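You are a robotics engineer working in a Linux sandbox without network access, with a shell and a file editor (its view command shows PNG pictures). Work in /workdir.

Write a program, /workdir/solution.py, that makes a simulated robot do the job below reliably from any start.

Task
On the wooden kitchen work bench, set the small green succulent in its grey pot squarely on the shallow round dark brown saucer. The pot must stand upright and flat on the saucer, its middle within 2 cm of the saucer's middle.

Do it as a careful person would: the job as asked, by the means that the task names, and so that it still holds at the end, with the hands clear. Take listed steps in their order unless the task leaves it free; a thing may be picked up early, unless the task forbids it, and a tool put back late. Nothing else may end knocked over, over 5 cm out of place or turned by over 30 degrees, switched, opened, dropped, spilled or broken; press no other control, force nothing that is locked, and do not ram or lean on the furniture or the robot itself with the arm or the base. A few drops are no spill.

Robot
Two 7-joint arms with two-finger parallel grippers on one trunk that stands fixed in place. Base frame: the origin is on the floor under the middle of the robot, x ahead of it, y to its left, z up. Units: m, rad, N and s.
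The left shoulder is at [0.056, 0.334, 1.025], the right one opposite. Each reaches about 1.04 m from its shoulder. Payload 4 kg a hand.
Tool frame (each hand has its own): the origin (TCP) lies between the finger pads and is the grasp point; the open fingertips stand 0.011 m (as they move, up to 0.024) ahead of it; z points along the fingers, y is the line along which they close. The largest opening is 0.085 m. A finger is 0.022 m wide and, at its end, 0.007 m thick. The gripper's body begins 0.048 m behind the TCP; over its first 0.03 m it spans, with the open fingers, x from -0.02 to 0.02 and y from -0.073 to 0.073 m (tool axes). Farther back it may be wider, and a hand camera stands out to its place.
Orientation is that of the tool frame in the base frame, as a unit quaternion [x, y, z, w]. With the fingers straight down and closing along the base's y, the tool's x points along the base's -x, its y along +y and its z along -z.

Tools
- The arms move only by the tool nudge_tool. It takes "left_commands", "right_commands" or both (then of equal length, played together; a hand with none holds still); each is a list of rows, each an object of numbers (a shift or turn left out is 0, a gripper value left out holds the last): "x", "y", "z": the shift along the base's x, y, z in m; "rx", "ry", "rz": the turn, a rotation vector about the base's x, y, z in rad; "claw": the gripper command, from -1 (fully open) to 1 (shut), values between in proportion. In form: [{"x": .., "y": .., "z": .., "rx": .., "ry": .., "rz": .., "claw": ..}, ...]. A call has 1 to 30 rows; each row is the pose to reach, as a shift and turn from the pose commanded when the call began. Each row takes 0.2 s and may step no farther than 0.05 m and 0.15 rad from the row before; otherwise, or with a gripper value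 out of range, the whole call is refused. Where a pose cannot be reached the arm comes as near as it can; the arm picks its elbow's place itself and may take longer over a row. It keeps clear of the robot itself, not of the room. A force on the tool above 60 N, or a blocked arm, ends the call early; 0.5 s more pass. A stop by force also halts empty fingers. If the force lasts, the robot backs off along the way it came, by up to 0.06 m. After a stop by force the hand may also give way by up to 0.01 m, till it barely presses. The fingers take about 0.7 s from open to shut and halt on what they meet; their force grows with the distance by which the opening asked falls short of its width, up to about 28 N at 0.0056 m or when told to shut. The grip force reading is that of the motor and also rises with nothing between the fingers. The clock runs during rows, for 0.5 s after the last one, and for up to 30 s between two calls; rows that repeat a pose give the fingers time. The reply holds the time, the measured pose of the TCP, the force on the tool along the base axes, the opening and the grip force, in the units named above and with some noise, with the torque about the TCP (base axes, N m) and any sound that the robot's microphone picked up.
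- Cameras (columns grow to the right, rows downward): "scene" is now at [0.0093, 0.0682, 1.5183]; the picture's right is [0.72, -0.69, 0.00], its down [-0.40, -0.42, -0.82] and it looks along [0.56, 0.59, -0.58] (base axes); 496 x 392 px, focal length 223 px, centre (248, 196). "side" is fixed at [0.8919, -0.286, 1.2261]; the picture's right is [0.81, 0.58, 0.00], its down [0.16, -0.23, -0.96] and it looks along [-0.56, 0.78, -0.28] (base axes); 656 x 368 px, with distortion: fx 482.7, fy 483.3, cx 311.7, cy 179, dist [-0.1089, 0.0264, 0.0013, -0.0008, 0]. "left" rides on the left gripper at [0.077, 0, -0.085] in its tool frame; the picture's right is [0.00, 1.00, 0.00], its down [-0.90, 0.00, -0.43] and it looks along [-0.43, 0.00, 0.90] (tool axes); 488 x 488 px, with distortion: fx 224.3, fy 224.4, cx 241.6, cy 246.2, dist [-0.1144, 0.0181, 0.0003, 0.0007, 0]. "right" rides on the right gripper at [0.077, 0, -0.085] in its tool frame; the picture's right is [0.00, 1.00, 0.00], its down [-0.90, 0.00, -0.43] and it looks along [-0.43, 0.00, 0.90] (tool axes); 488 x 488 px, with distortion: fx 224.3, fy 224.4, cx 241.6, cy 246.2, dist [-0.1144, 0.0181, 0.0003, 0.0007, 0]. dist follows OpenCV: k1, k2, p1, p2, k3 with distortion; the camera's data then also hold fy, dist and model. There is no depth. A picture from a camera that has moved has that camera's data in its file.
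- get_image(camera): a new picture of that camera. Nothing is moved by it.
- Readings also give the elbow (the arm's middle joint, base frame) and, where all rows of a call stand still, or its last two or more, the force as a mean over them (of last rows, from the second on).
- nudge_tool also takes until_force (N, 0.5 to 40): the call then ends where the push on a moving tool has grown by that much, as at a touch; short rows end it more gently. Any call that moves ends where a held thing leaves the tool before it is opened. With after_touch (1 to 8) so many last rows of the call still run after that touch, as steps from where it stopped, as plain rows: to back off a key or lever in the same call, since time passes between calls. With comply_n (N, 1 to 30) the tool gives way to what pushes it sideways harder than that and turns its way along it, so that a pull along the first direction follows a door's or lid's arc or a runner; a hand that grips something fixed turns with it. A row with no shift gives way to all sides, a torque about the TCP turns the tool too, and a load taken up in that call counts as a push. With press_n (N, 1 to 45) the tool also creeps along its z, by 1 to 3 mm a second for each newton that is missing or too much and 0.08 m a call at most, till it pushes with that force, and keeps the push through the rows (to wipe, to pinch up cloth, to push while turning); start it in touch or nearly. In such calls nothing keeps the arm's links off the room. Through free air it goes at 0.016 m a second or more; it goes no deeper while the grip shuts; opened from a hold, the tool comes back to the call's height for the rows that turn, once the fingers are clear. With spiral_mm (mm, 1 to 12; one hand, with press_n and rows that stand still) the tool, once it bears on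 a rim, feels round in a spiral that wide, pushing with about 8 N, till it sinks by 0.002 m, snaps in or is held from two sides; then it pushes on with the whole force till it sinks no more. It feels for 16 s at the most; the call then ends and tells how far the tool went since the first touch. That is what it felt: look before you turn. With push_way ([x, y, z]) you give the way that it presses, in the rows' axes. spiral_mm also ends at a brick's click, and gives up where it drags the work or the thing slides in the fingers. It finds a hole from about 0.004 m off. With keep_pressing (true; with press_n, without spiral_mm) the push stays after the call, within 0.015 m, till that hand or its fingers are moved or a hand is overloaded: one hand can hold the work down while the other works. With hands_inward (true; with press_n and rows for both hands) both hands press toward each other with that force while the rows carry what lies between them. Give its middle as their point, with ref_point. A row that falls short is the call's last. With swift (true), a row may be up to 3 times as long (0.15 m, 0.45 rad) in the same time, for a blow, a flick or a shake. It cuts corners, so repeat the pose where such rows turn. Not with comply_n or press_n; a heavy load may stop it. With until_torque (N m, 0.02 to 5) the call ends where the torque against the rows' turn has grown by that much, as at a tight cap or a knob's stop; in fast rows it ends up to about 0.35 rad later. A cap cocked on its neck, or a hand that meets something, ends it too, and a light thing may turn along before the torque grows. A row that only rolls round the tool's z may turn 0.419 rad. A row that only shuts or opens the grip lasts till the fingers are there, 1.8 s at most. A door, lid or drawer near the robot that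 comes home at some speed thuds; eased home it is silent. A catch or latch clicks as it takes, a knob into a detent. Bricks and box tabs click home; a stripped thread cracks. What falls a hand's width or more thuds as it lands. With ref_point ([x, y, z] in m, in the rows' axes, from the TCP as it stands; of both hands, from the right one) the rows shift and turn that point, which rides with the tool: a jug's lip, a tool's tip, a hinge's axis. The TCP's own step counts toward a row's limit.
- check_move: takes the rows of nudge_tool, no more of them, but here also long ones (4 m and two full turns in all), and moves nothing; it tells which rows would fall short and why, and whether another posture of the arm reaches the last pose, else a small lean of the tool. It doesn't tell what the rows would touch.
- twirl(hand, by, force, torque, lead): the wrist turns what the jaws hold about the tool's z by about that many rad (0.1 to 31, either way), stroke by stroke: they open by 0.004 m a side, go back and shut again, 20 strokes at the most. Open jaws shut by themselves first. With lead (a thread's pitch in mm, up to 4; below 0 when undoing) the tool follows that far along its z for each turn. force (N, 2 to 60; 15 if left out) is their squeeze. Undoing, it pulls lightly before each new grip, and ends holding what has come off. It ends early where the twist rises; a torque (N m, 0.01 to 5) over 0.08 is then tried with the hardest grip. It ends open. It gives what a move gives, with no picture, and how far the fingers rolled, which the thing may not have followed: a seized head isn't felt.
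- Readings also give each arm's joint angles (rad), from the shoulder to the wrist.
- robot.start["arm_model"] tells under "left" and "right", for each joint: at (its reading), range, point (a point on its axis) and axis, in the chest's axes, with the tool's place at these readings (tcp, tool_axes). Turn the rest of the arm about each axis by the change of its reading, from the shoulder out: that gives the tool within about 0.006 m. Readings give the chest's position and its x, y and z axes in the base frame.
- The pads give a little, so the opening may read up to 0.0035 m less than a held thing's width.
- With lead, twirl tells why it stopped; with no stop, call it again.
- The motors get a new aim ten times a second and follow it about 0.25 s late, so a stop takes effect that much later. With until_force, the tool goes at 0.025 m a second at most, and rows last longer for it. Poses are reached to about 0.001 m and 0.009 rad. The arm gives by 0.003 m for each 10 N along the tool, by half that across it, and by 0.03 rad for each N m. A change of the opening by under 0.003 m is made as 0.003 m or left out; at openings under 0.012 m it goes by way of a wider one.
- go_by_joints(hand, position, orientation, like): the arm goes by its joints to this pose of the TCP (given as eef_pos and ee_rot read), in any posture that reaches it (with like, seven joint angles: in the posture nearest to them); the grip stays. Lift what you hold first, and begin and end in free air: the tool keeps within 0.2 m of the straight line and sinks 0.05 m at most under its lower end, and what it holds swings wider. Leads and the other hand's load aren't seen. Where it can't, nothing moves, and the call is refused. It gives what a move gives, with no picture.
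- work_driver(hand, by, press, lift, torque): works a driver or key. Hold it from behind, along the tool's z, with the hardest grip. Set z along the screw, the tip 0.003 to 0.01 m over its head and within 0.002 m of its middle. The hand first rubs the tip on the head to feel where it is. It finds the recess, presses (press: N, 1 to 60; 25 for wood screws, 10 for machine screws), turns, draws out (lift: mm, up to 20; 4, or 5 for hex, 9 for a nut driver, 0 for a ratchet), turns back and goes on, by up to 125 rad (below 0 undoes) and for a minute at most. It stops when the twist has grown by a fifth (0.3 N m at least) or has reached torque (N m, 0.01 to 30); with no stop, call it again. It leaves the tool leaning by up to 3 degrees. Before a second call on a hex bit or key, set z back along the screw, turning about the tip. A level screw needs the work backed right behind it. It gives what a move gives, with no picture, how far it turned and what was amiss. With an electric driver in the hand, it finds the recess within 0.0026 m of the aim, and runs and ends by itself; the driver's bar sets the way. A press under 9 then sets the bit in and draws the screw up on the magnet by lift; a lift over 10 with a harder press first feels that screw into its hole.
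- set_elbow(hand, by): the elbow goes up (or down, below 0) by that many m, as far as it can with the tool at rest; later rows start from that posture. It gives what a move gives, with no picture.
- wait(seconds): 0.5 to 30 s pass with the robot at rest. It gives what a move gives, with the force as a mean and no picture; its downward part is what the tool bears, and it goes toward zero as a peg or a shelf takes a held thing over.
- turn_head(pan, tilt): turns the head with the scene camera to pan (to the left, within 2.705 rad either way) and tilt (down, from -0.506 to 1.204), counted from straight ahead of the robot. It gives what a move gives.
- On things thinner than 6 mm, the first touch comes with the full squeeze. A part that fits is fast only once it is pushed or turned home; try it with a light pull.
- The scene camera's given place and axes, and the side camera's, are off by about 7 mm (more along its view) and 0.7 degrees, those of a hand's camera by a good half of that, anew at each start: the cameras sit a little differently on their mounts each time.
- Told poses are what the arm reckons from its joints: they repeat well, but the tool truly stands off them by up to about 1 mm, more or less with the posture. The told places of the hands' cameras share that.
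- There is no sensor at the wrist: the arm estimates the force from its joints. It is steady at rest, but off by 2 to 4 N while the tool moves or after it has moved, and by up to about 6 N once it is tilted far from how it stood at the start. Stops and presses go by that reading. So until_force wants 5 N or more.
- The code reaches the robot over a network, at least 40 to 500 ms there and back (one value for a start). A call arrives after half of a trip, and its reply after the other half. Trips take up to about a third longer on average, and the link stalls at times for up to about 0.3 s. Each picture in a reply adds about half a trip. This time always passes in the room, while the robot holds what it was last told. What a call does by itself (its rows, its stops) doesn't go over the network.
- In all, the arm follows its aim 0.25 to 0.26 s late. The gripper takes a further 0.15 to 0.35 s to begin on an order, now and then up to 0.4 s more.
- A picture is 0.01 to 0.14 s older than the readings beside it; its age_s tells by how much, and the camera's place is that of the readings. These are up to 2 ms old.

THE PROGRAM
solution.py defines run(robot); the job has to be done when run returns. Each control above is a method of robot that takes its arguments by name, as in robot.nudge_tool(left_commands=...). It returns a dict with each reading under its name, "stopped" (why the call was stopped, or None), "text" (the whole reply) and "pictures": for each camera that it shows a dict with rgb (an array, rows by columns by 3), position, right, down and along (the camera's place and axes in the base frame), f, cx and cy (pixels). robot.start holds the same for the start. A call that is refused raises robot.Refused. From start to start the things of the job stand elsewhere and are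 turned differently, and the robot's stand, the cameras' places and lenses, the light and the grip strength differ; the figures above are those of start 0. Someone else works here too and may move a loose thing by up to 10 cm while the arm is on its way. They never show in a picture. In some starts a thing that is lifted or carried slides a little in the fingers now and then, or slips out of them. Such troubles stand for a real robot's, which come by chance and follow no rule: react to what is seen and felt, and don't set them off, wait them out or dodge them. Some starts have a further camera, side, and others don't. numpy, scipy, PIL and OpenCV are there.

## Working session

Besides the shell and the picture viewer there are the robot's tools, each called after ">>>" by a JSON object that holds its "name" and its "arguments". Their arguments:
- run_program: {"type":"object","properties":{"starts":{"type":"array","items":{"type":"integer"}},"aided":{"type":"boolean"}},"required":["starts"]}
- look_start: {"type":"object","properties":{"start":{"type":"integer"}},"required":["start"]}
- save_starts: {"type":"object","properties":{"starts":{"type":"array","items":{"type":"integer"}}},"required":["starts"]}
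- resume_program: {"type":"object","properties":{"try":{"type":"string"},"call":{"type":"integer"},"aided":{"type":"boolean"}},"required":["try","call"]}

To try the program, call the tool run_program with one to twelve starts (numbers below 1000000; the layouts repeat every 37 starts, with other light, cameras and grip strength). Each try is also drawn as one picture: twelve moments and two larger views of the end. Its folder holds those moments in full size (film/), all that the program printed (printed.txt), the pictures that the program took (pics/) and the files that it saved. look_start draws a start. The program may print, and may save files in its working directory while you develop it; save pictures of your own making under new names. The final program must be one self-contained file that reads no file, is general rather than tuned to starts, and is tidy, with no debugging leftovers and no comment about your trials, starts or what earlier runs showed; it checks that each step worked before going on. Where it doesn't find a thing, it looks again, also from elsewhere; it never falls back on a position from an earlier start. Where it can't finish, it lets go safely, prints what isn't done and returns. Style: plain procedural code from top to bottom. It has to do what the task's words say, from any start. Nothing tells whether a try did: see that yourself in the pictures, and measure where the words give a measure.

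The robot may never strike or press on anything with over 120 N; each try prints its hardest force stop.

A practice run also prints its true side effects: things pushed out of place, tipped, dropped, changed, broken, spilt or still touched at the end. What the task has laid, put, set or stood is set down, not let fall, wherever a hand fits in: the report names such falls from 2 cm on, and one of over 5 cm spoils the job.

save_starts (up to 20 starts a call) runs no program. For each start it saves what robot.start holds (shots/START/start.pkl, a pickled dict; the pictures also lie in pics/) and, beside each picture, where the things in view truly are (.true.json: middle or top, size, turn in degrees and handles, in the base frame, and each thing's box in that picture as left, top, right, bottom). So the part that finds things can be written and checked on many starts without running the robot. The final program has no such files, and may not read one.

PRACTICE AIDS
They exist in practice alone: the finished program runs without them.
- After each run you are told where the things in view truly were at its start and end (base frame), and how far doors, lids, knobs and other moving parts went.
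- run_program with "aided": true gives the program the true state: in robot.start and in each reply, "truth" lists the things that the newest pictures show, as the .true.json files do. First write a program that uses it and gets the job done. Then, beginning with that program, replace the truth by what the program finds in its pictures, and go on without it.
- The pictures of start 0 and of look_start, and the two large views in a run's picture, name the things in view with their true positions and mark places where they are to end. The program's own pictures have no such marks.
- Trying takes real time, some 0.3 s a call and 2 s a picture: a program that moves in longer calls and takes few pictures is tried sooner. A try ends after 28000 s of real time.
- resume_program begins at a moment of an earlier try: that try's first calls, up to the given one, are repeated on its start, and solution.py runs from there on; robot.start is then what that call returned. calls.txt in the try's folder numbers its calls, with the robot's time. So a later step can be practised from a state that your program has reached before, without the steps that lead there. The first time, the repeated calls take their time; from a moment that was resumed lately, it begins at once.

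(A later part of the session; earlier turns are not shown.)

```bash
cd /workdir && ls -la . dev runs && cat dev/see.py
```

```text
.:
total 36
drwxr-xr-x  7 agent agent 4096 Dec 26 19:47 .
drwxr-xr-x 22 root  root  4096 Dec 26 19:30 ..
drwxr-xr-x  2 agent agent 4096 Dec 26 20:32 dev
drwxr-xr-x  2 agent agent 4096 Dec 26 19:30 pics
drwxr-xr-x 13 agent agent 4096 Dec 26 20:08 runs
drwxr-xr-x 22 agent agent 4096 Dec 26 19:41 shots
-rw-r--r--  1 agent agent 7053 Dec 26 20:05 solution.py
drwxr-xr-x  3 agent agent 4096 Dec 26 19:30 start0

dev:
total 100
drwxr-xr-x 2 agent agent  4096 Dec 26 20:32 .
drwxr-xr-x 7 agent agent  4096 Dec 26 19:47 ..
-rw-r--r-- 1 agent agent   656 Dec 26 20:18 S1.npy
-rw-r--r-- 1 agent agent  5828 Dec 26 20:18 X1.pkl
-rw-r--r-- 1 agent agent  1210 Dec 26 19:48 common.py
-rw-r--r-- 1 agent agent  2418 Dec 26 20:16 grip0.py
-rw-r--r-- 1 agent agent  4144 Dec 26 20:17 grip1.py
-rw-r--r-- 1 agent agent  1213 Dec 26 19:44 kin.py
-rw-r--r-- 1 agent agent  1611 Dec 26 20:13 lib.py
-rw-r--r-- 1 agent agent 13877 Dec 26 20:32 see.py
-rw-r--r-- 1 agent agent   433 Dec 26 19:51 sheet.py
-rw-r--r-- 1 agent agent   481 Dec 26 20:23 t1.py
-rw-r--r-- 1 agent agent  2562 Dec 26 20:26 t2.py
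-rw-r--r-- 1 agent agent  1293 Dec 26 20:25 t3.py
-rw-r--r-- 1 agent agent  1176 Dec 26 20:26 t4.py
-rw-r--r-- 1 agent agent  1051 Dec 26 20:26 t5.py
-rw-r--r-- 1 agent agent  1243 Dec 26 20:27 t6.py
-rw-r--r-- 1 agent agent   730 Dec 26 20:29 t7.py
-rw-r--r-- 1 agent agent  1242 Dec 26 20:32 t8.py
-rw-r--r-- 1 agent agent  1361 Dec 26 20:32 t9.py

runs:
total 52
drwxr-xr-x 13 agent agent 4096 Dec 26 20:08 .
drwxr-xr-x  7 agent agent 4096 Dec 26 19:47 ..
drwxr-xr-x  4 agent agent 4096 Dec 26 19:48 002_start10
drwxr-xr-x  4 agent agent 4096 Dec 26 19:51 003_start10
drwxr-xr-x  4 agent agent 4096 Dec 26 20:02 004_start10
drwxr-xr-x  4 agent agent 4096 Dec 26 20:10 005_start0
drwxr-xr-x  4 agent agent 4096 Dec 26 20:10 005_start1
drwxr-xr-x  4 agent agent 4096 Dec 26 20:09 005_start12
drwxr-xr-x  4 agent agent 4096 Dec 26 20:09 005_start13
drwxr-xr-x  4 agent agent 4096 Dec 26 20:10 005_start17
drwxr-xr-x  4 agent agent 4096 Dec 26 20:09 005_start18
drwxr-xr-x  4 agent agent 4096 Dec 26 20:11 005_start3
drwxr-xr-x  4 agent agent 4096 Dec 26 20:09 005_start9
import cv2
import numpy as np
from scipy.optimize import least_squares
from scipy.spatial.transform import Rotation as Rot

UP = np.array([0.0, 0.0, 1.0])
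BENCH = 0.85

POT_WALL = np.poly1d([4.85, -3.73, 0.3268, 0.0336])
POT_MOUTH = np.array([0.0640, 0.0380])
SAUCER_RIM = np.array([0.0164, 0.0545])

MOUNT_PLACE = np.array([0.0765, 0.0, -0.084])
MOUNT_AXES = Rot.from_euler('YZ', [-25.5, 90], degrees=True).as_matrix()
GRIPPER_EDGES = 1e-3 * np.array([
    [[9.5, -42.6, 11.7], [-9.5, -42.6, 11.5]], [[-10.9, -42.6, 8.0], [-11.1, -42.6, -23.0]],
    [[10.4, -47.6, 9.3], [10.1, -42.0, 9.0]], [[16.9, -27.9, -68.2], [17.1, -38.5, -55.7]],
    [[-11.2, -61.1, -42.1], [-11.4, -58.3, -64.4]], [[12.2, -72.5, -46.1], [12.0, -73.5, -39.0]],
    [[9.7, -14.7, -47.5], [9.8, -8.4, -47.6]], [[9.8, -7.4, -47.7], [10.0, -0.9, -49.6]],
    [[6.9, -55.7, -20.4], [6.9, -55.8, -1.2]], [[7.1, -66.3, -32.6], [7.0, -61.6, -30.8]]])
GRIPPER_HALF = 1e-3 * np.array([
    [10, -16, -48], [8, -17, -49], [8, -24, -54], [17, -29, -46], [-11, -41, -26], [-11, -41, 11], [11, -41, 10],
    [11, -50, 10], [7, -56, -21], [12, -69, -32], [12, -74, -46], [12, -74, -80], [12, -30, -85]])


def unit(v):
    return v / np.linalg.norm(v, axis=-1, keepdims=True)


def make_view(picture):
    """A picture's colours and its told camera."""
    colour = cv2.GaussianBlur(picture['rgb'].astype(np.float32), (0, 0), 0.7)
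    red, green, blue = np.log(colour + 12).transpose(2, 0, 1)
    return {'place': np.array(picture['position']),
            'axes': np.stack([picture['right'], picture['down'], picture['along']], 1),
            'focal': np.array([picture['f'], picture.get('fy', picture['f'])]),
            'centre': np.array([picture['cx'], picture['cy']]),
            'dist': picture.get('dist', np.zeros(5)),
            'colour': colour,
            'tones': np.dstack([(red + green + blue) / 3, green - red, blue - red]),
            'hidden': np.zeros(red.shape, np.float32)}


def project(view, points):
    local = (points - view['place']) @ view['axes']
    depth = np.maximum(local[..., 2], 1e-3)
    x, y = np.clip(local[..., 0] / depth, -9, 9), np.clip(local[..., 1] / depth, -9, 9)
    k1, k2, p1, p2, k3 = view['dist']
    r2 = x * x + y * y
    gain = 1 + r2 * (k1 + r2 * (k2 + r2 * k3))
    bent = [x * gain + 2 * p1 * x * y + p2 * (r2 + 2 * x * x), y * gain + 2 * p2 * x * y + p1 * (r2 + 2 * y * y)]
    return view['centre'] + view['focal'] * np.stack(bent, -1)


def sample(image, pixels):
    """The picture's values at a table of pixels; NaN outside it."""
    return cv2.remap(image, pixels.astype(np.float32), None, cv2.INTER_LINEAR, borderValue=(np.nan,) * 4)


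def rings(height, radius, angle):
    """Points on level circles about the z axis, and their clockwise tangents."""
    height, radius, angle = np.broadcast_arrays(height, radius, angle)
    points = np.stack([radius * np.cos(angle), radius * np.sin(angle), height], -1)
    return points, np.stack([np.sin(angle), -np.cos(angle), 0 * angle], -1)


def saucer_outline(eye):
    return rings(*SAUCER_RIM, np.radians(np.arange(0, 360, 3)))


def pot_outline(eye):
    """The pot's flanks, the front of its foot and the front of its mouth as seen from eye."""
    height = np.linspace(0.001, 0.061, 28)
    radius = POT_WALL(height)
    cosine = (radius + POT_WALL.deriv()(height) * (eye[2] - height)) / np.hypot(eye[0], eye[1])
    seen = cosine < max(0.99, cosine.min() + 1e-6)
    height, radius, half = height[seen], radius[seen], np.arccos(np.clip(cosine[seen], -1, 1))
    facing = np.arctan2(eye[1], eye[0])
    parts = [rings(height, radius, facing - half), rings(height, radius, facing + half),
             rings(height[0], radius[0], facing + half[0] * np.linspace(-0.9, 0.9, 12)),
             rings(*POT_MOUTH, facing + np.radians(np.arange(-90, 91, 5)))]
    return np.concatenate([p for p, _ in parts]), np.concatenate([t for _, t in parts])


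def gripper_outline(eye):
    """Straight edges of the open gripper, about the hand camera's nominal place."""
    run = GRIPPER_EDGES[:, 1:] - GRIPPER_EDGES[:, :1]
    points = (GRIPPER_EDGES[:, :1] + np.linspace(0, 1, 8)[:, None] * run).reshape(-1, 3)
    tangents = np.repeat(unit(run[:, 0]), 8, 0)
    mirror = np.array([1, -1, 1])
    return np.r_[points, points * mirror] - MOUNT_PLACE, np.r_[tangents, -tangents * mirror]


def edge_strength(view, pixels, normals, inside):
    """The colour step across an outline at each pixel; NaN where it is hidden.

    With inside 'dark' only a step up to the outside counts, with 'red' only one that also leaves red.
    """
    step = sample(view['colour'], pixels + 0.75 * normals) - sample(view['colour'], pixels - 0.75 * normals)
    strength = np.linalg.norm(step, axis=-1)
    if inside != 'any':
        strength *= step[..., 0] > 0
    if inside == 'red':
        change = sample(view['tones'], pixels + 2 * normals) - sample(view['tones'], pixels - 2 * normals)
        strength *= np.clip((change[..., 1] - 0.06) / 0.08, 0, 1)
    return np.where(sample(view['hidden'], pixels) < 0.5, strength, np.nan)


def fit_outline(view, outline, inside, guess, spread, shifts):
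    """Lay an outline on the picture's edges.

    guess and spread hold a place and a rotation vector; shifts are the places to try first.
    Gives the pose, the number of outline points that lie on an edge and the number in sight.
    """
    def placed(pose, points):
        return project(view, points @ Rot.from_rotvec(pose[3:6]).as_matrix().T + pose[:3])

    def laid(pose):
        points, tangents = outline(Rot.from_rotvec(-pose[3:6]).apply(view['place'] - pose[:3]))
        pixels = placed(pose, points)
        run = unit(placed(pose, points + 1e-4 * tangents) - pixels + 1e-9)
        return points, pixels, np.stack([run[:, 1], -run[:, 0]], 1)

    guess, spread = np.r_[guess, 0], np.r_[spread, 0.3]
    points, _, normals = laid(guess)
    tried = project(view, Rot.from_rotvec(guess[3:6]).apply(points) + guess[:3] + shifts[:, None])
    near = [edge_strength(view, tried + s * normals, normals, inside) for s in (-1.2, 0, 1.2)]
    score = np.nansum(np.sqrt(np.minimum(np.mean(near, 0), 60)), 1)
    pose = guess + np.r_[shifts[np.argmax(score)], 0, 0, 0, 0]

    for reach in (4, 3, 2, 2):
        points, pixels, normals = laid(pose)
        steps = np.arange(-reach - 1, reach + 1.01, 0.25)
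        strength = edge_strength(view, pixels[:, None] + steps[:, None] * normals[:, None], normals[:, None], inside)
        in_sight = np.isfinite(strength[:, np.abs(steps) <= 2]).all(1)
        strength = np.nan_to_num(strength)
        peak = np.argmax(strength * np.exp(-0.5 * (steps / reach) ** 2), 1)
        top = strength[np.arange(len(peak)), peak]
        mass = np.maximum(strength - 0.6 * top[:, None], 0) * (np.abs(steps - steps[peak, None]) < 1.6)
        offset = mass @ steps / (mass.sum(1) + 1e-9)
        found = in_sight & (top > 8) & (top > 1.3 * strength[:, [0, -1]].min(1))
        edge = (pixels + offset[:, None] * normals)[found]

        def misses(pose):
            return ((placed(pose, points[found]) - edge) * normals[found]).sum(1) + pose[6]

        for _ in range(4):
            miss = misses(pose)
            slope = np.stack([(misses(pose + 1e-4 * d) - miss) / 1e-4 for d in np.diag(spread)], 1)
            weight = 4 / (1 + (miss / (0.25 * reach)) ** 2)
            pose = pose - spread * np.linalg.solve(slope.T @ (weight[:, None] * slope) + np.eye(7),
                                                   slope.T @ (weight * miss) + (pose - guess) / spread)
    view['debug'] = (pixels, edge, misses(pose), points[found], normals[found])
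    return pose[:6], int((np.abs(misses(pose)) < 0.8).sum()), int(in_sight.sum())


def lattice(reach, step, depth=0.0):
    across = np.arange(-reach, reach + 1e-6, step)
    return np.stack(np.meshgrid(across, across, np.arange(-depth, depth + 1e-6, step)), -1).reshape(-1, 3)


def calibrate(picture):
    """The hand camera's true place and axes in the tool frame, from the open gripper's outline."""
    view = dict(make_view(picture), place=np.zeros(3), axes=MOUNT_AXES)
    pose, hits, _ = fit_outline(view, gripper_outline, 'dark', np.zeros(6), [0.004] * 3 + [0.006] * 3,
                                lattice(0.0105, 0.0015, 0.0105))
    back = Rot.from_rotvec(-pose[3:]).as_matrix()
    return MOUNT_PLACE - back @ pose[:3], back @ MOUNT_AXES, hits


def hand_view(picture, mount):
    view = make_view(picture)
    turn = view['axes'] @ MOUNT_AXES.T
    tcp = view['place'] - turn @ MOUNT_PLACE
    view.update(place=tcp + turn @ mount[0], axes=turn @ mount[1])
    border = np.r_[GRIPPER_HALF[::-1], GRIPPER_HALF * [1, -1, 1]]
    border = np.linspace(border, np.roll(border, -1, 0), 6, axis=1).reshape(-1, 3)
    cv2.fillPoly(view['hidden'], [np.round(project(view, tcp + border @ turn.T)).astype(np.int32)], 1.0)
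    view['hidden'] = cv2.dilate(view['hidden'], np.ones((5, 5)))
    return view, tcp, turn


def without_pot(view, foot, turn=np.zeros(3)):
    """The view with the pot and its plant marked as hiding what is behind."""
    height = np.array([0.0, 0.02, 0.04, 0.064, 0.085, 0.105])[:, None]
    radius = np.array([0.035, 0.040, 0.042, 0.043, 0.046, 0.022])[:, None]
    points = rings(height, radius, np.radians(np.arange(0, 360, 10)))[0].reshape(-1, 3)
    pixels = project(view, Rot.from_rotvec(turn).apply(points) + foot)
    hidden = cv2.fillConvexPoly(view['hidden'].copy(), cv2.convexHull(np.round(pixels).astype(np.int32)), 1.0)
    return dict(view, hidden=hidden)


def ramp(value, low, high):
    """0 at low, 1 at high, and 0 where nothing is seen."""
    return np.nan_to_num(np.clip((value - low) / (high - low), 0, 1))


def tones_at(view, points):
    """Log brightness, green over red and blue over red where the points show."""
    pixels = project(view, points)
    tones = sample(view['tones'], pixels)
    tones[sample(view['hidden'], pixels) > 0.5] = np.nan
    return np.moveaxis(tones, -1, 0)


def leafy(tones):
    return ramp(tones[1], 0.08, 0.22) * ramp(tones[1] - tones[2], 0.0, 0.08)


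def woody(tones):
    return ramp(tones[2], -0.12, -0.25) * ramp(tones[1], 0.1, 0.03) * ramp(tones[1], -0.6, -0.45)


def pot_likeness(view, places):
    """How much a pot seems to stand at each place: green on top, grey below, wood on both sides."""
    ahead = unit((places - view['place']) * [1, 1, 0])
    aside = np.cross(UP, ahead)

    def probe(a, s, h):
        return tones_at(view, places + a * ahead + s * aside + h * UP)

    plant = [leafy(probe(a, s, h)) for a, s, h in ((0, 0, 0.098), (0, 0, 0.085), (-0.015, 0, 0.083), (0, -0.026, 0.08),
                                                    (0, 0.026, 0.08), (0.01, -0.014, 0.09), (0.01, 0.014, 0.09))]
    around = [probe(0, s, h) for s in (-0.056, 0.056) for h in (0.03, 0.055, 0.085)]
    wood = np.fmin.reduce([tones[2] for tones in around])
    wall = [probe(a, s, h) for a, s, h in ((-0.04, 0, 0.035), (-0.041, 0, 0.05), (-0.035, -0.02, 0.045), (-0.035, 0.02, 0.045))]
    grey = [ramp(tones[2] - wood, 0.1, 0.35) * (1 - leafy(tones)) for tones in wall]
    bare = [np.maximum(woody(tones), 0.6 * (1 - leafy(tones))) for tones in around]
    return np.mean(plant, 0) * (0.4 + 0.6 * np.mean(grey, 0)) * np.mean(bare, 0) ** 2


def saucer_likeness(view, places):
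    """How much the saucer seems to lie at each place: a dark red-brown disc with wood all round."""
    agree, seen = 0, 0
    for way in rings(0, 1, np.radians(np.arange(0, 360, 22.5)))[0]:
        outer = tones_at(view, places + 0.072 * way + SAUCER_RIM[0] * UP)
        for radius, height in ((0.045, 0.014), (0.022, 0.008)):
            step = outer - tones_at(view, places + radius * way + height * UP)
            agree = agree + woody(outer) * ramp(step[0], 0.1, 0.4) * ramp(step[1], 0.04, 0.14) * ramp(step[1], 0.9, 0.7)
            seen = seen + np.isfinite(step[0])
    return agree / (np.maximum(seen, 12) + 1)


def search(view, likeness, centre, reach, step):
    """The likeliest place within reach of centre, at its height, and how likely it is."""
    side = int(round(2 * reach / step)) + 1
    places = (centre + lattice(reach, step)).reshape(side, side, 3)
    score = cv2.GaussianBlur(likeness(view, places), (0, 0), 0.8)
    best = np.unravel_index(np.argmax(score), score.shape)
    view['score'] = score
    return places[best], score[best]


def leaf_texture(view):
    """The picture's fine detail, freed of the light's level, for tracking."""
    bright = np.log(view['colour'][..., 1] + 12)
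    return np.clip(128 + 200 * (bright - cv2.GaussianBlur(bright, (0, 0), 8)), 0, 255).astype(np.uint8)


def slide_since(before, now, pot):
    """How the pot, at that pose in the view before, would stand there after its slide in the fingers; or None."""
    radius = np.array([0.008, 0.016, 0.023, 0.029, 0.035])[:, None]
    dome = rings(0.098 - 15 * radius ** 2, radius, np.radians(np.arange(0, 360, 15)))[0].reshape(-1, 3)

    def pixels(pose):
        return project(before, Rot.from_rotvec(pose[3:]).apply(dome) + pose[:3])

    inner = cv2.erode(leafy(np.moveaxis(before['tones'], -1, 0)), np.ones((3, 3)))
    dome = dome[sample(cv2.blur(inner, (17, 17)), pixels(pot)[None])[0] > 0.8]
    if len(dome) < 12:
        return None
    old, new, start = leaf_texture(before), leaf_texture(now), pixels(pot).astype(np.float32)
    end = cv2.calcOpticalFlowPyrLK(old, new, start, None, winSize=(19, 19), maxLevel=3)[0]
    spread = np.array([0.01, 0.01, 0.02, 0.1, 0.1, 0.1])
    fit = least_squares(lambda pose: np.r_[(pixels(pose) - end).ravel(), (pose - pot) / spread], pot,
                        loss='soft_l1', x_scale=spread)
    miss = np.linalg.norm(pixels(fit.x) - end, axis=1)
    now['dbg'] = (len(dome), np.median(miss), np.median(np.linalg.norm(end - start, axis=1)))
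    return fit.x if np.median(miss) < 2.0 else None
```

```bash
cd /workdir && cat solution.py && cat dev/lib.py && cat dev/kin.py
```

```text
import numpy as np
from scipy.spatial.transform import Rotation as Rot
def fk(m,q,chest):
    R=np.eye(3); t=np.zeros(3); pts=[]; axs=[]
    for a,p,d in zip(m['axis'],m['point'],np.asarray(q)-m['at']):
        a=np.array(a)/np.linalg.norm(a); p=np.array(p)
        pts.append(R@p+t+chest); axs.append(R@a)
        K=np.array([[0,-a[2],a[1]],[a[2],0,-a[0]],[-a[1],a[0],0]])
        Q=np.eye(3)+np.sin(d)*K+(1-np.cos(d))*K@K
        t=R@(p-Q@p)+t; R=R@Q
    return R@np.array(m['tcp'])+t+chest,R@np.array(m['tool_axes']).T,np.array(pts),np.array(axs)
def ik(m,chest,pos,rot,q0,it=80):
    q=np.array(q0,float); lo,hi=np.array(m['range']).T
    for _ in range(it):
        p,R,pts,axs=fk(m,q,chest)
        e=np.r_[pos-p,0.3*Rot.from_matrix(rot@R.T).as_rotvec()]
        if np.linalg.norm(e)<3e-4: break
        J=np.r_[np.cross(axs,p-pts).T,0.3*axs.T]
        dq=J.T@np.linalg.solve(J@J.T+1e-3*np.eye(6),e)
        dq*=min(1,0.3/np.abs(dq).max())
        q=np.clip(q+dq,lo+0.05,hi-0.05)
    return q,np.linalg.norm(e)
def orient(yaw,pitch):
    z=np.array([np.cos(yaw)*np.cos(pitch),np.sin(yaw)*np.cos(pitch),-np.sin(pitch)])
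    y=np.array([np.sin(yaw),-np.cos(yaw),0])
    return np.stack([np.cross(y,z),y,z],1)

def pose(r,hand):
    return np.array(r[hand+'_eef_pos']),Rot.from_quat(r[hand+'_ee_rot']).as_matrix()
def show(tag,r,hand='left'):
    if 'clock' in r: print(tag,'t',r['clock'],'pos',r[hand+'_eef_pos'],'F',r[hand+'_ft_force'],'T',r[hand+'_wrist_torque'],'gap',r[hand+'_finger_gap'],r[hand+'_finger_force'],'q',r[hand+'_joint angles'],'stop',r['stopped'],list(r.get('pictures',{})))
    for t in r.get('truth',[]) if isinstance(r.get('truth'),list) else []:
        if t['name'] in('succulent','small dish'): print('      ',t['name'],t['centre'],t['yaw'],t['tilt'],t['foot_top_z'])
def move(robot,r,hand,pos,rot=None,step=0.03,claw=None,**kw):
    p,R=pose(r,hand); d=np.asarray(pos)-p
    w=Rot.from_matrix(rot@R.T).as_rotvec() if rot is not None else np.zeros(3)
    n=int(min(30,max(1,np.ceil(max(np.linalg.norm(d)/step,np.linalg.norm(w)/0.12)))))
    rows=[]
    for k in range(1,n+1):
        v=np.r_[d,w]*k/n
        row=dict(zip(('x','y','z','rx','ry','rz'),map(float,v)))
        if claw is not None: row['claw']=claw
        rows.append(row)
    return robot.nudge_tool(**{hand+'_commands':rows},**kw)
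def tr(r,name):
    for t in r['truth']:
        if t['name']==name: return np.array(t['centre'])
import pickle
LOG=[]
TH=np.radians(22)
def th_(r,n):
    t=[t for t in r['truth'] if t['name']==n]; return t[0] if t else None
def rows_to(r,hand,poses):
    p,R=pose(r,hand)
    return [dict(zip(('x','y','z','rx','ry','rz'),map(float,np.r_[a-p,Rot.from_matrix(b@R.T).as_rotvec()]))) for a,b in poses]
def yaw_for(c):
    best=None
    rad=np.arctan2(c[1]-0.334,c[0]-0.056)
    for yaw in np.radians(np.arange(-90,91,3)):
        u=np.array([np.cos(yaw),np.sin(yaw)])
        d=[np.linalg.norm(c[:2]-L*u-[0.056,0.334]) for L in (0.294,0.35,0.42)]
        cost=abs(yaw-rad)+0.6*abs(yaw)+100*max(0,0.32-min(d))+100*max(0,max(d)-0.71)
        if best is None or cost<best[0]: best=(cost,yaw)
    return best[1]
def run(robot):
    S={'r':robot.start,'pot':None,'dish':None}
    r=robot.start; m=r['arm_model']['left']; ch=np.array(r['chest position'])
    def note(tag,r,cam='left'):
        S['r']=r
        g=robot.get_image(camera=cam) if cam else r
        t=th_(g,'succulent'); d=th_(g,'small dish')
        if t: S['pot']=np.array(t['centre'])
        if d: S['dish']=np.array(d['centre'])
        p,R=pose(r,'left')
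        print(f"{tag:8s} t={r['clock']:5.1f}",'pot',t and (t['centre'],t['yaw'],t['tilt'],t['foot_top_z'][0]),'rel',t and np.round(1000*R.T@(S['pot']-p),1),'dish',d and (d['centre'],d['tilt']),'F',r['left_ft_force'],'gap',r['left_finger_gap'],r['left_finger_force'],(r['stopped'] or '')[:70],'SHORT' if 'out of reach' in r['text'] else '')
        if cam: LOG.append(dict(tag=tag,pic=g['pictures'][cam],cam=cam,pot=t,dish=d,r={k:v for k,v in r.items() if k not in('pictures','truth')}))
    rows={}
    for hand,sg in (('left',1),('right',-1)):
        p,R=pose(r,hand); sh=np.array([0.056,0.334*sg]); d=p[:2]-sh; a0=np.arctan2(d[1],d[0]); r0=np.linalg.norm(d); a1=sg*np.radians(80)
        ps=[]
        for k in range(1,25):
            s=k/24; a=a0+s*(a1-a0); rr=r0+min(1,2*s)*(0.37-r0)
            ps.append((np.r_[sh+rr*np.array([np.cos(a),np.sin(a)]),p[2]+min(1,3*s)*(1.18-p[2])],Rot.from_rotvec([0,0,a-a0]).as_matrix()@R))
        rows[hand+'_commands']=rows_to(r,hand,ps)
    r=robot.nudge_tool(**rows); print(r['text'] if 'out of reach' in r['text'] else 'parked')
    r=robot.turn_head(pan=0.2,tilt=0.75); note('survey',r,'scene')
    pot=S['pot']; yaw=yaw_for(pot); print('yaw',np.degrees(yaw),np.degrees(yaw_for(S['dish'])))
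    def at(c,yaw,back,h): return np.r_[c[:2],0.85+h]-back*np.array([np.cos(yaw),np.sin(yaw),0])
    R=orient(yaw,TH); p=at(pot,yaw,0.12,0.24)
    w=p-0.31*R[:,2]; az=np.arctan2(w[1]-0.334,w[0]-0.056)
    q,e=ik(m,ch,p,R,[-az,0.3,0,2.0,0,-0.7,0]); print(q.round(2),e)
    r=robot.go_by_joints(hand='left',position=list(p),orientation=list(Rot.from_matrix(R).as_quat()),like=list(q)); note('lookout',r); print(r['left_joint angles'])
    for back,h in ((0.12,0.11),(0.065,0.035)):
        for _ in range(3):
            pot=S['pot']
            r=move(robot,r,'left',at(pot,yaw,back,h),R,step=0.015); note(f'app{h}',r)
            if np.linalg.norm(S['pot']-pot)<0.003: break
    pot=S['pot']
    r=move(robot,r,'left',at(pot,yaw,0.006,0.035),R,step=0.005,until_force=12); note('in',r); print(r['left_joint angles'])
    r=robot.nudge_tool(left_commands=[{'claw':1}]); note('shut',r)
    r=move(robot,r,'left',at(pot,yaw,0.006,0.035+0.028),R,step=0.007); note('lift',r)
    for rep in range(3):
        dish=S['dish']; y1=yaw_for(dish); a=S['pot']; y0=yaw; dist=np.linalg.norm((dish-a)[:2])
        if dist<0.004: break
        legs=[0.0,1.0] if dist<0.15 else [0.0,1-0.125/dist,1.0]
        for s0,s1 in zip(legs,legs[1:]):
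            n=int(min(30,max(4,(s1-s0)*dist/0.015,(s1-s0)*abs(y1-y0)/0.06)))
            ps=[]
            for k in range(1,n+1):
                s=s0+(s1-s0)*(0.5-0.5*np.cos(np.pi*k/n)); yaw=y0+s*(y1-y0)
                ps.append((at(a+s*(dish-a),yaw,0.006,0.063),orient(yaw,TH)))
            r=robot.nudge_tool(left_commands=rows_to(r,'left',ps)); note('hover' if s1==1 else 'carry',r)
            if np.linalg.norm(S['dish']-dish)>0.004: break
    print(r['left_joint angles'])
    R=orient(yaw,TH); u=np.array([np.cos(yaw),np.sin(yaw),0])
    p,_=pose(r,'left'); tgt=p+S['dish']-S['pot']; tgt[2]=p[2]
    r=move(robot,r,'left',tgt,R); note('hover2',r); note('hoverS',r,'scene')
    tgt[2]=0.882
    r=move(robot,r,'left',tgt,R,step=0.002,until_force=6); note('down',r)
    r=robot.nudge_tool(left_commands=[{'claw':-1}]); note('open',r,None)
    p,_=pose(r,'left')
    r=move(robot,r,'left',p-0.06*u,R,step=0.006); note('out',r)
    r=move(robot,r,'left',p-0.11*u+[0,0,0.06],R,step=0.02); note('out2',r)
    pickle.dump(LOG,open('log.pkl','wb'))
import pickle,json,glob,numpy as np,cv2
from PIL import Image, ImageDraw
def start(i): return pickle.load(open(f'/workdir/shots/{i}/start.pkl','rb'))
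def truth(i):
    T={}
    for f in glob.glob(f'/workdir/shots/{i}/pics/*.true.json'):
        for t in json.load(open(f))['things']: T[t['name']]=t
    return T
def project(p,P):
    d=np.asarray(P,float)-p['position']
    z=d@p['along']; x=d@p['right']/z; y=d@p['down']/z
    if 'dist' in p:
        k1,k2,p1,p2,k3=p['dist']; r=x*x+y*y; g=1+r*(k1+r*(k2+r*k3))
        x,y=x*g+2*p1*x*y+p2*(r+2*x*x),y*g+p1*(r+2*y*y)+2*p2*x*y
    return np.stack([p['cx']+p['f']*x,p['cy']+p.get('fy',p['f'])*y],-1)
def loadpic(path):
    p={k:(np.array(v) if isinstance(v,list) else v) for k,v in json.load(open(path[:-4]+'.json')).items()}
    p['rgb']=np.array(Image.open(path).convert('RGB')); return p
def sheet(tiles,cols,path):
    h=max(t.shape[0] for t in tiles); w=max(t.shape[1] for t in tiles)
    W=np.zeros((h*((len(tiles)+cols-1)//cols),w*cols,3),np.uint8)
    for j,t in enumerate(tiles): W[(j//cols)*h:(j//cols)*h+t.shape[0],(j%cols)*w:(j%cols)*w+t.shape[1]]=t
    Image.fromarray(W).save(path)
from scipy.spatial.transform import Rotation as Rot
np.set_printoptions(precision=2,suppress=True,linewidth=200)
def mount(p,r,hand):
    R=Rot.from_quat(r[hand+'_ee_rot']).as_matrix(); t=np.array(r[hand+'_eef_pos'])
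    return R.T@(p['position']-t), R.T@np.stack([p['right'],p['down'],p['along']],1)
def logs(pat='runs/005_start*'):
    return {int(f.split('start')[1].split('/')[0]):pickle.load(open(f,'rb')) for f in sorted(glob.glob('/workdir/'+pat+'/log.pkl'))}
import numpy as np
from scipy.spatial.transform import Rotation as Rot
def fk(m,q,chest):
    R=np.eye(3); t=np.zeros(3); pts=[]; axs=[]
    for a,p,d in zip(m['axis'],m['point'],np.asarray(q)-m['at']):
        a=np.array(a)/np.linalg.norm(a); p=np.array(p)
        pts.append(R@p+t+chest); axs.append(R@a)
        K=np.array([[0,-a[2],a[1]],[a[2],0,-a[0]],[-a[1],a[0],0]])
        Q=np.eye(3)+np.sin(d)*K+(1-np.cos(d))*K@K
        t=R@(p-Q@p)+t; R=R@Q
    return R@np.array(m['tcp'])+t+chest,R@np.array(m['tool_axes']).T,np.array(pts),np.array(axs)
def ik(m,chest,pos,rot,q0,it=80):
    q=np.array(q0,float); lo,hi=np.array(m['range']).T
    for _ in range(it):
        p,R,pts,axs=fk(m,q,chest)
        e=np.r_[pos-p,0.3*Rot.from_matrix(rot@R.T).as_rotvec()]
        if np.linalg.norm(e)<3e-4: break
        J=np.r_[np.cross(axs,p-pts).T,0.3*axs.T]
        dq=J.T@np.linalg.solve(J@J.T+1e-3*np.eye(6),e)
        dq*=min(1,0.3/np.abs(dq).max())
        q=np.clip(q+dq,lo+0.05,hi-0.05)
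    return q,np.linalg.norm(e)
def orient(yaw,pitch):
    z=np.array([np.cos(yaw)*np.cos(pitch),np.sin(yaw)*np.cos(pitch),-np.sin(pitch)])
    y=np.array([np.sin(yaw),-np.cos(yaw),0])
    return np.stack([np.cross(y,z),y,z],1)
```

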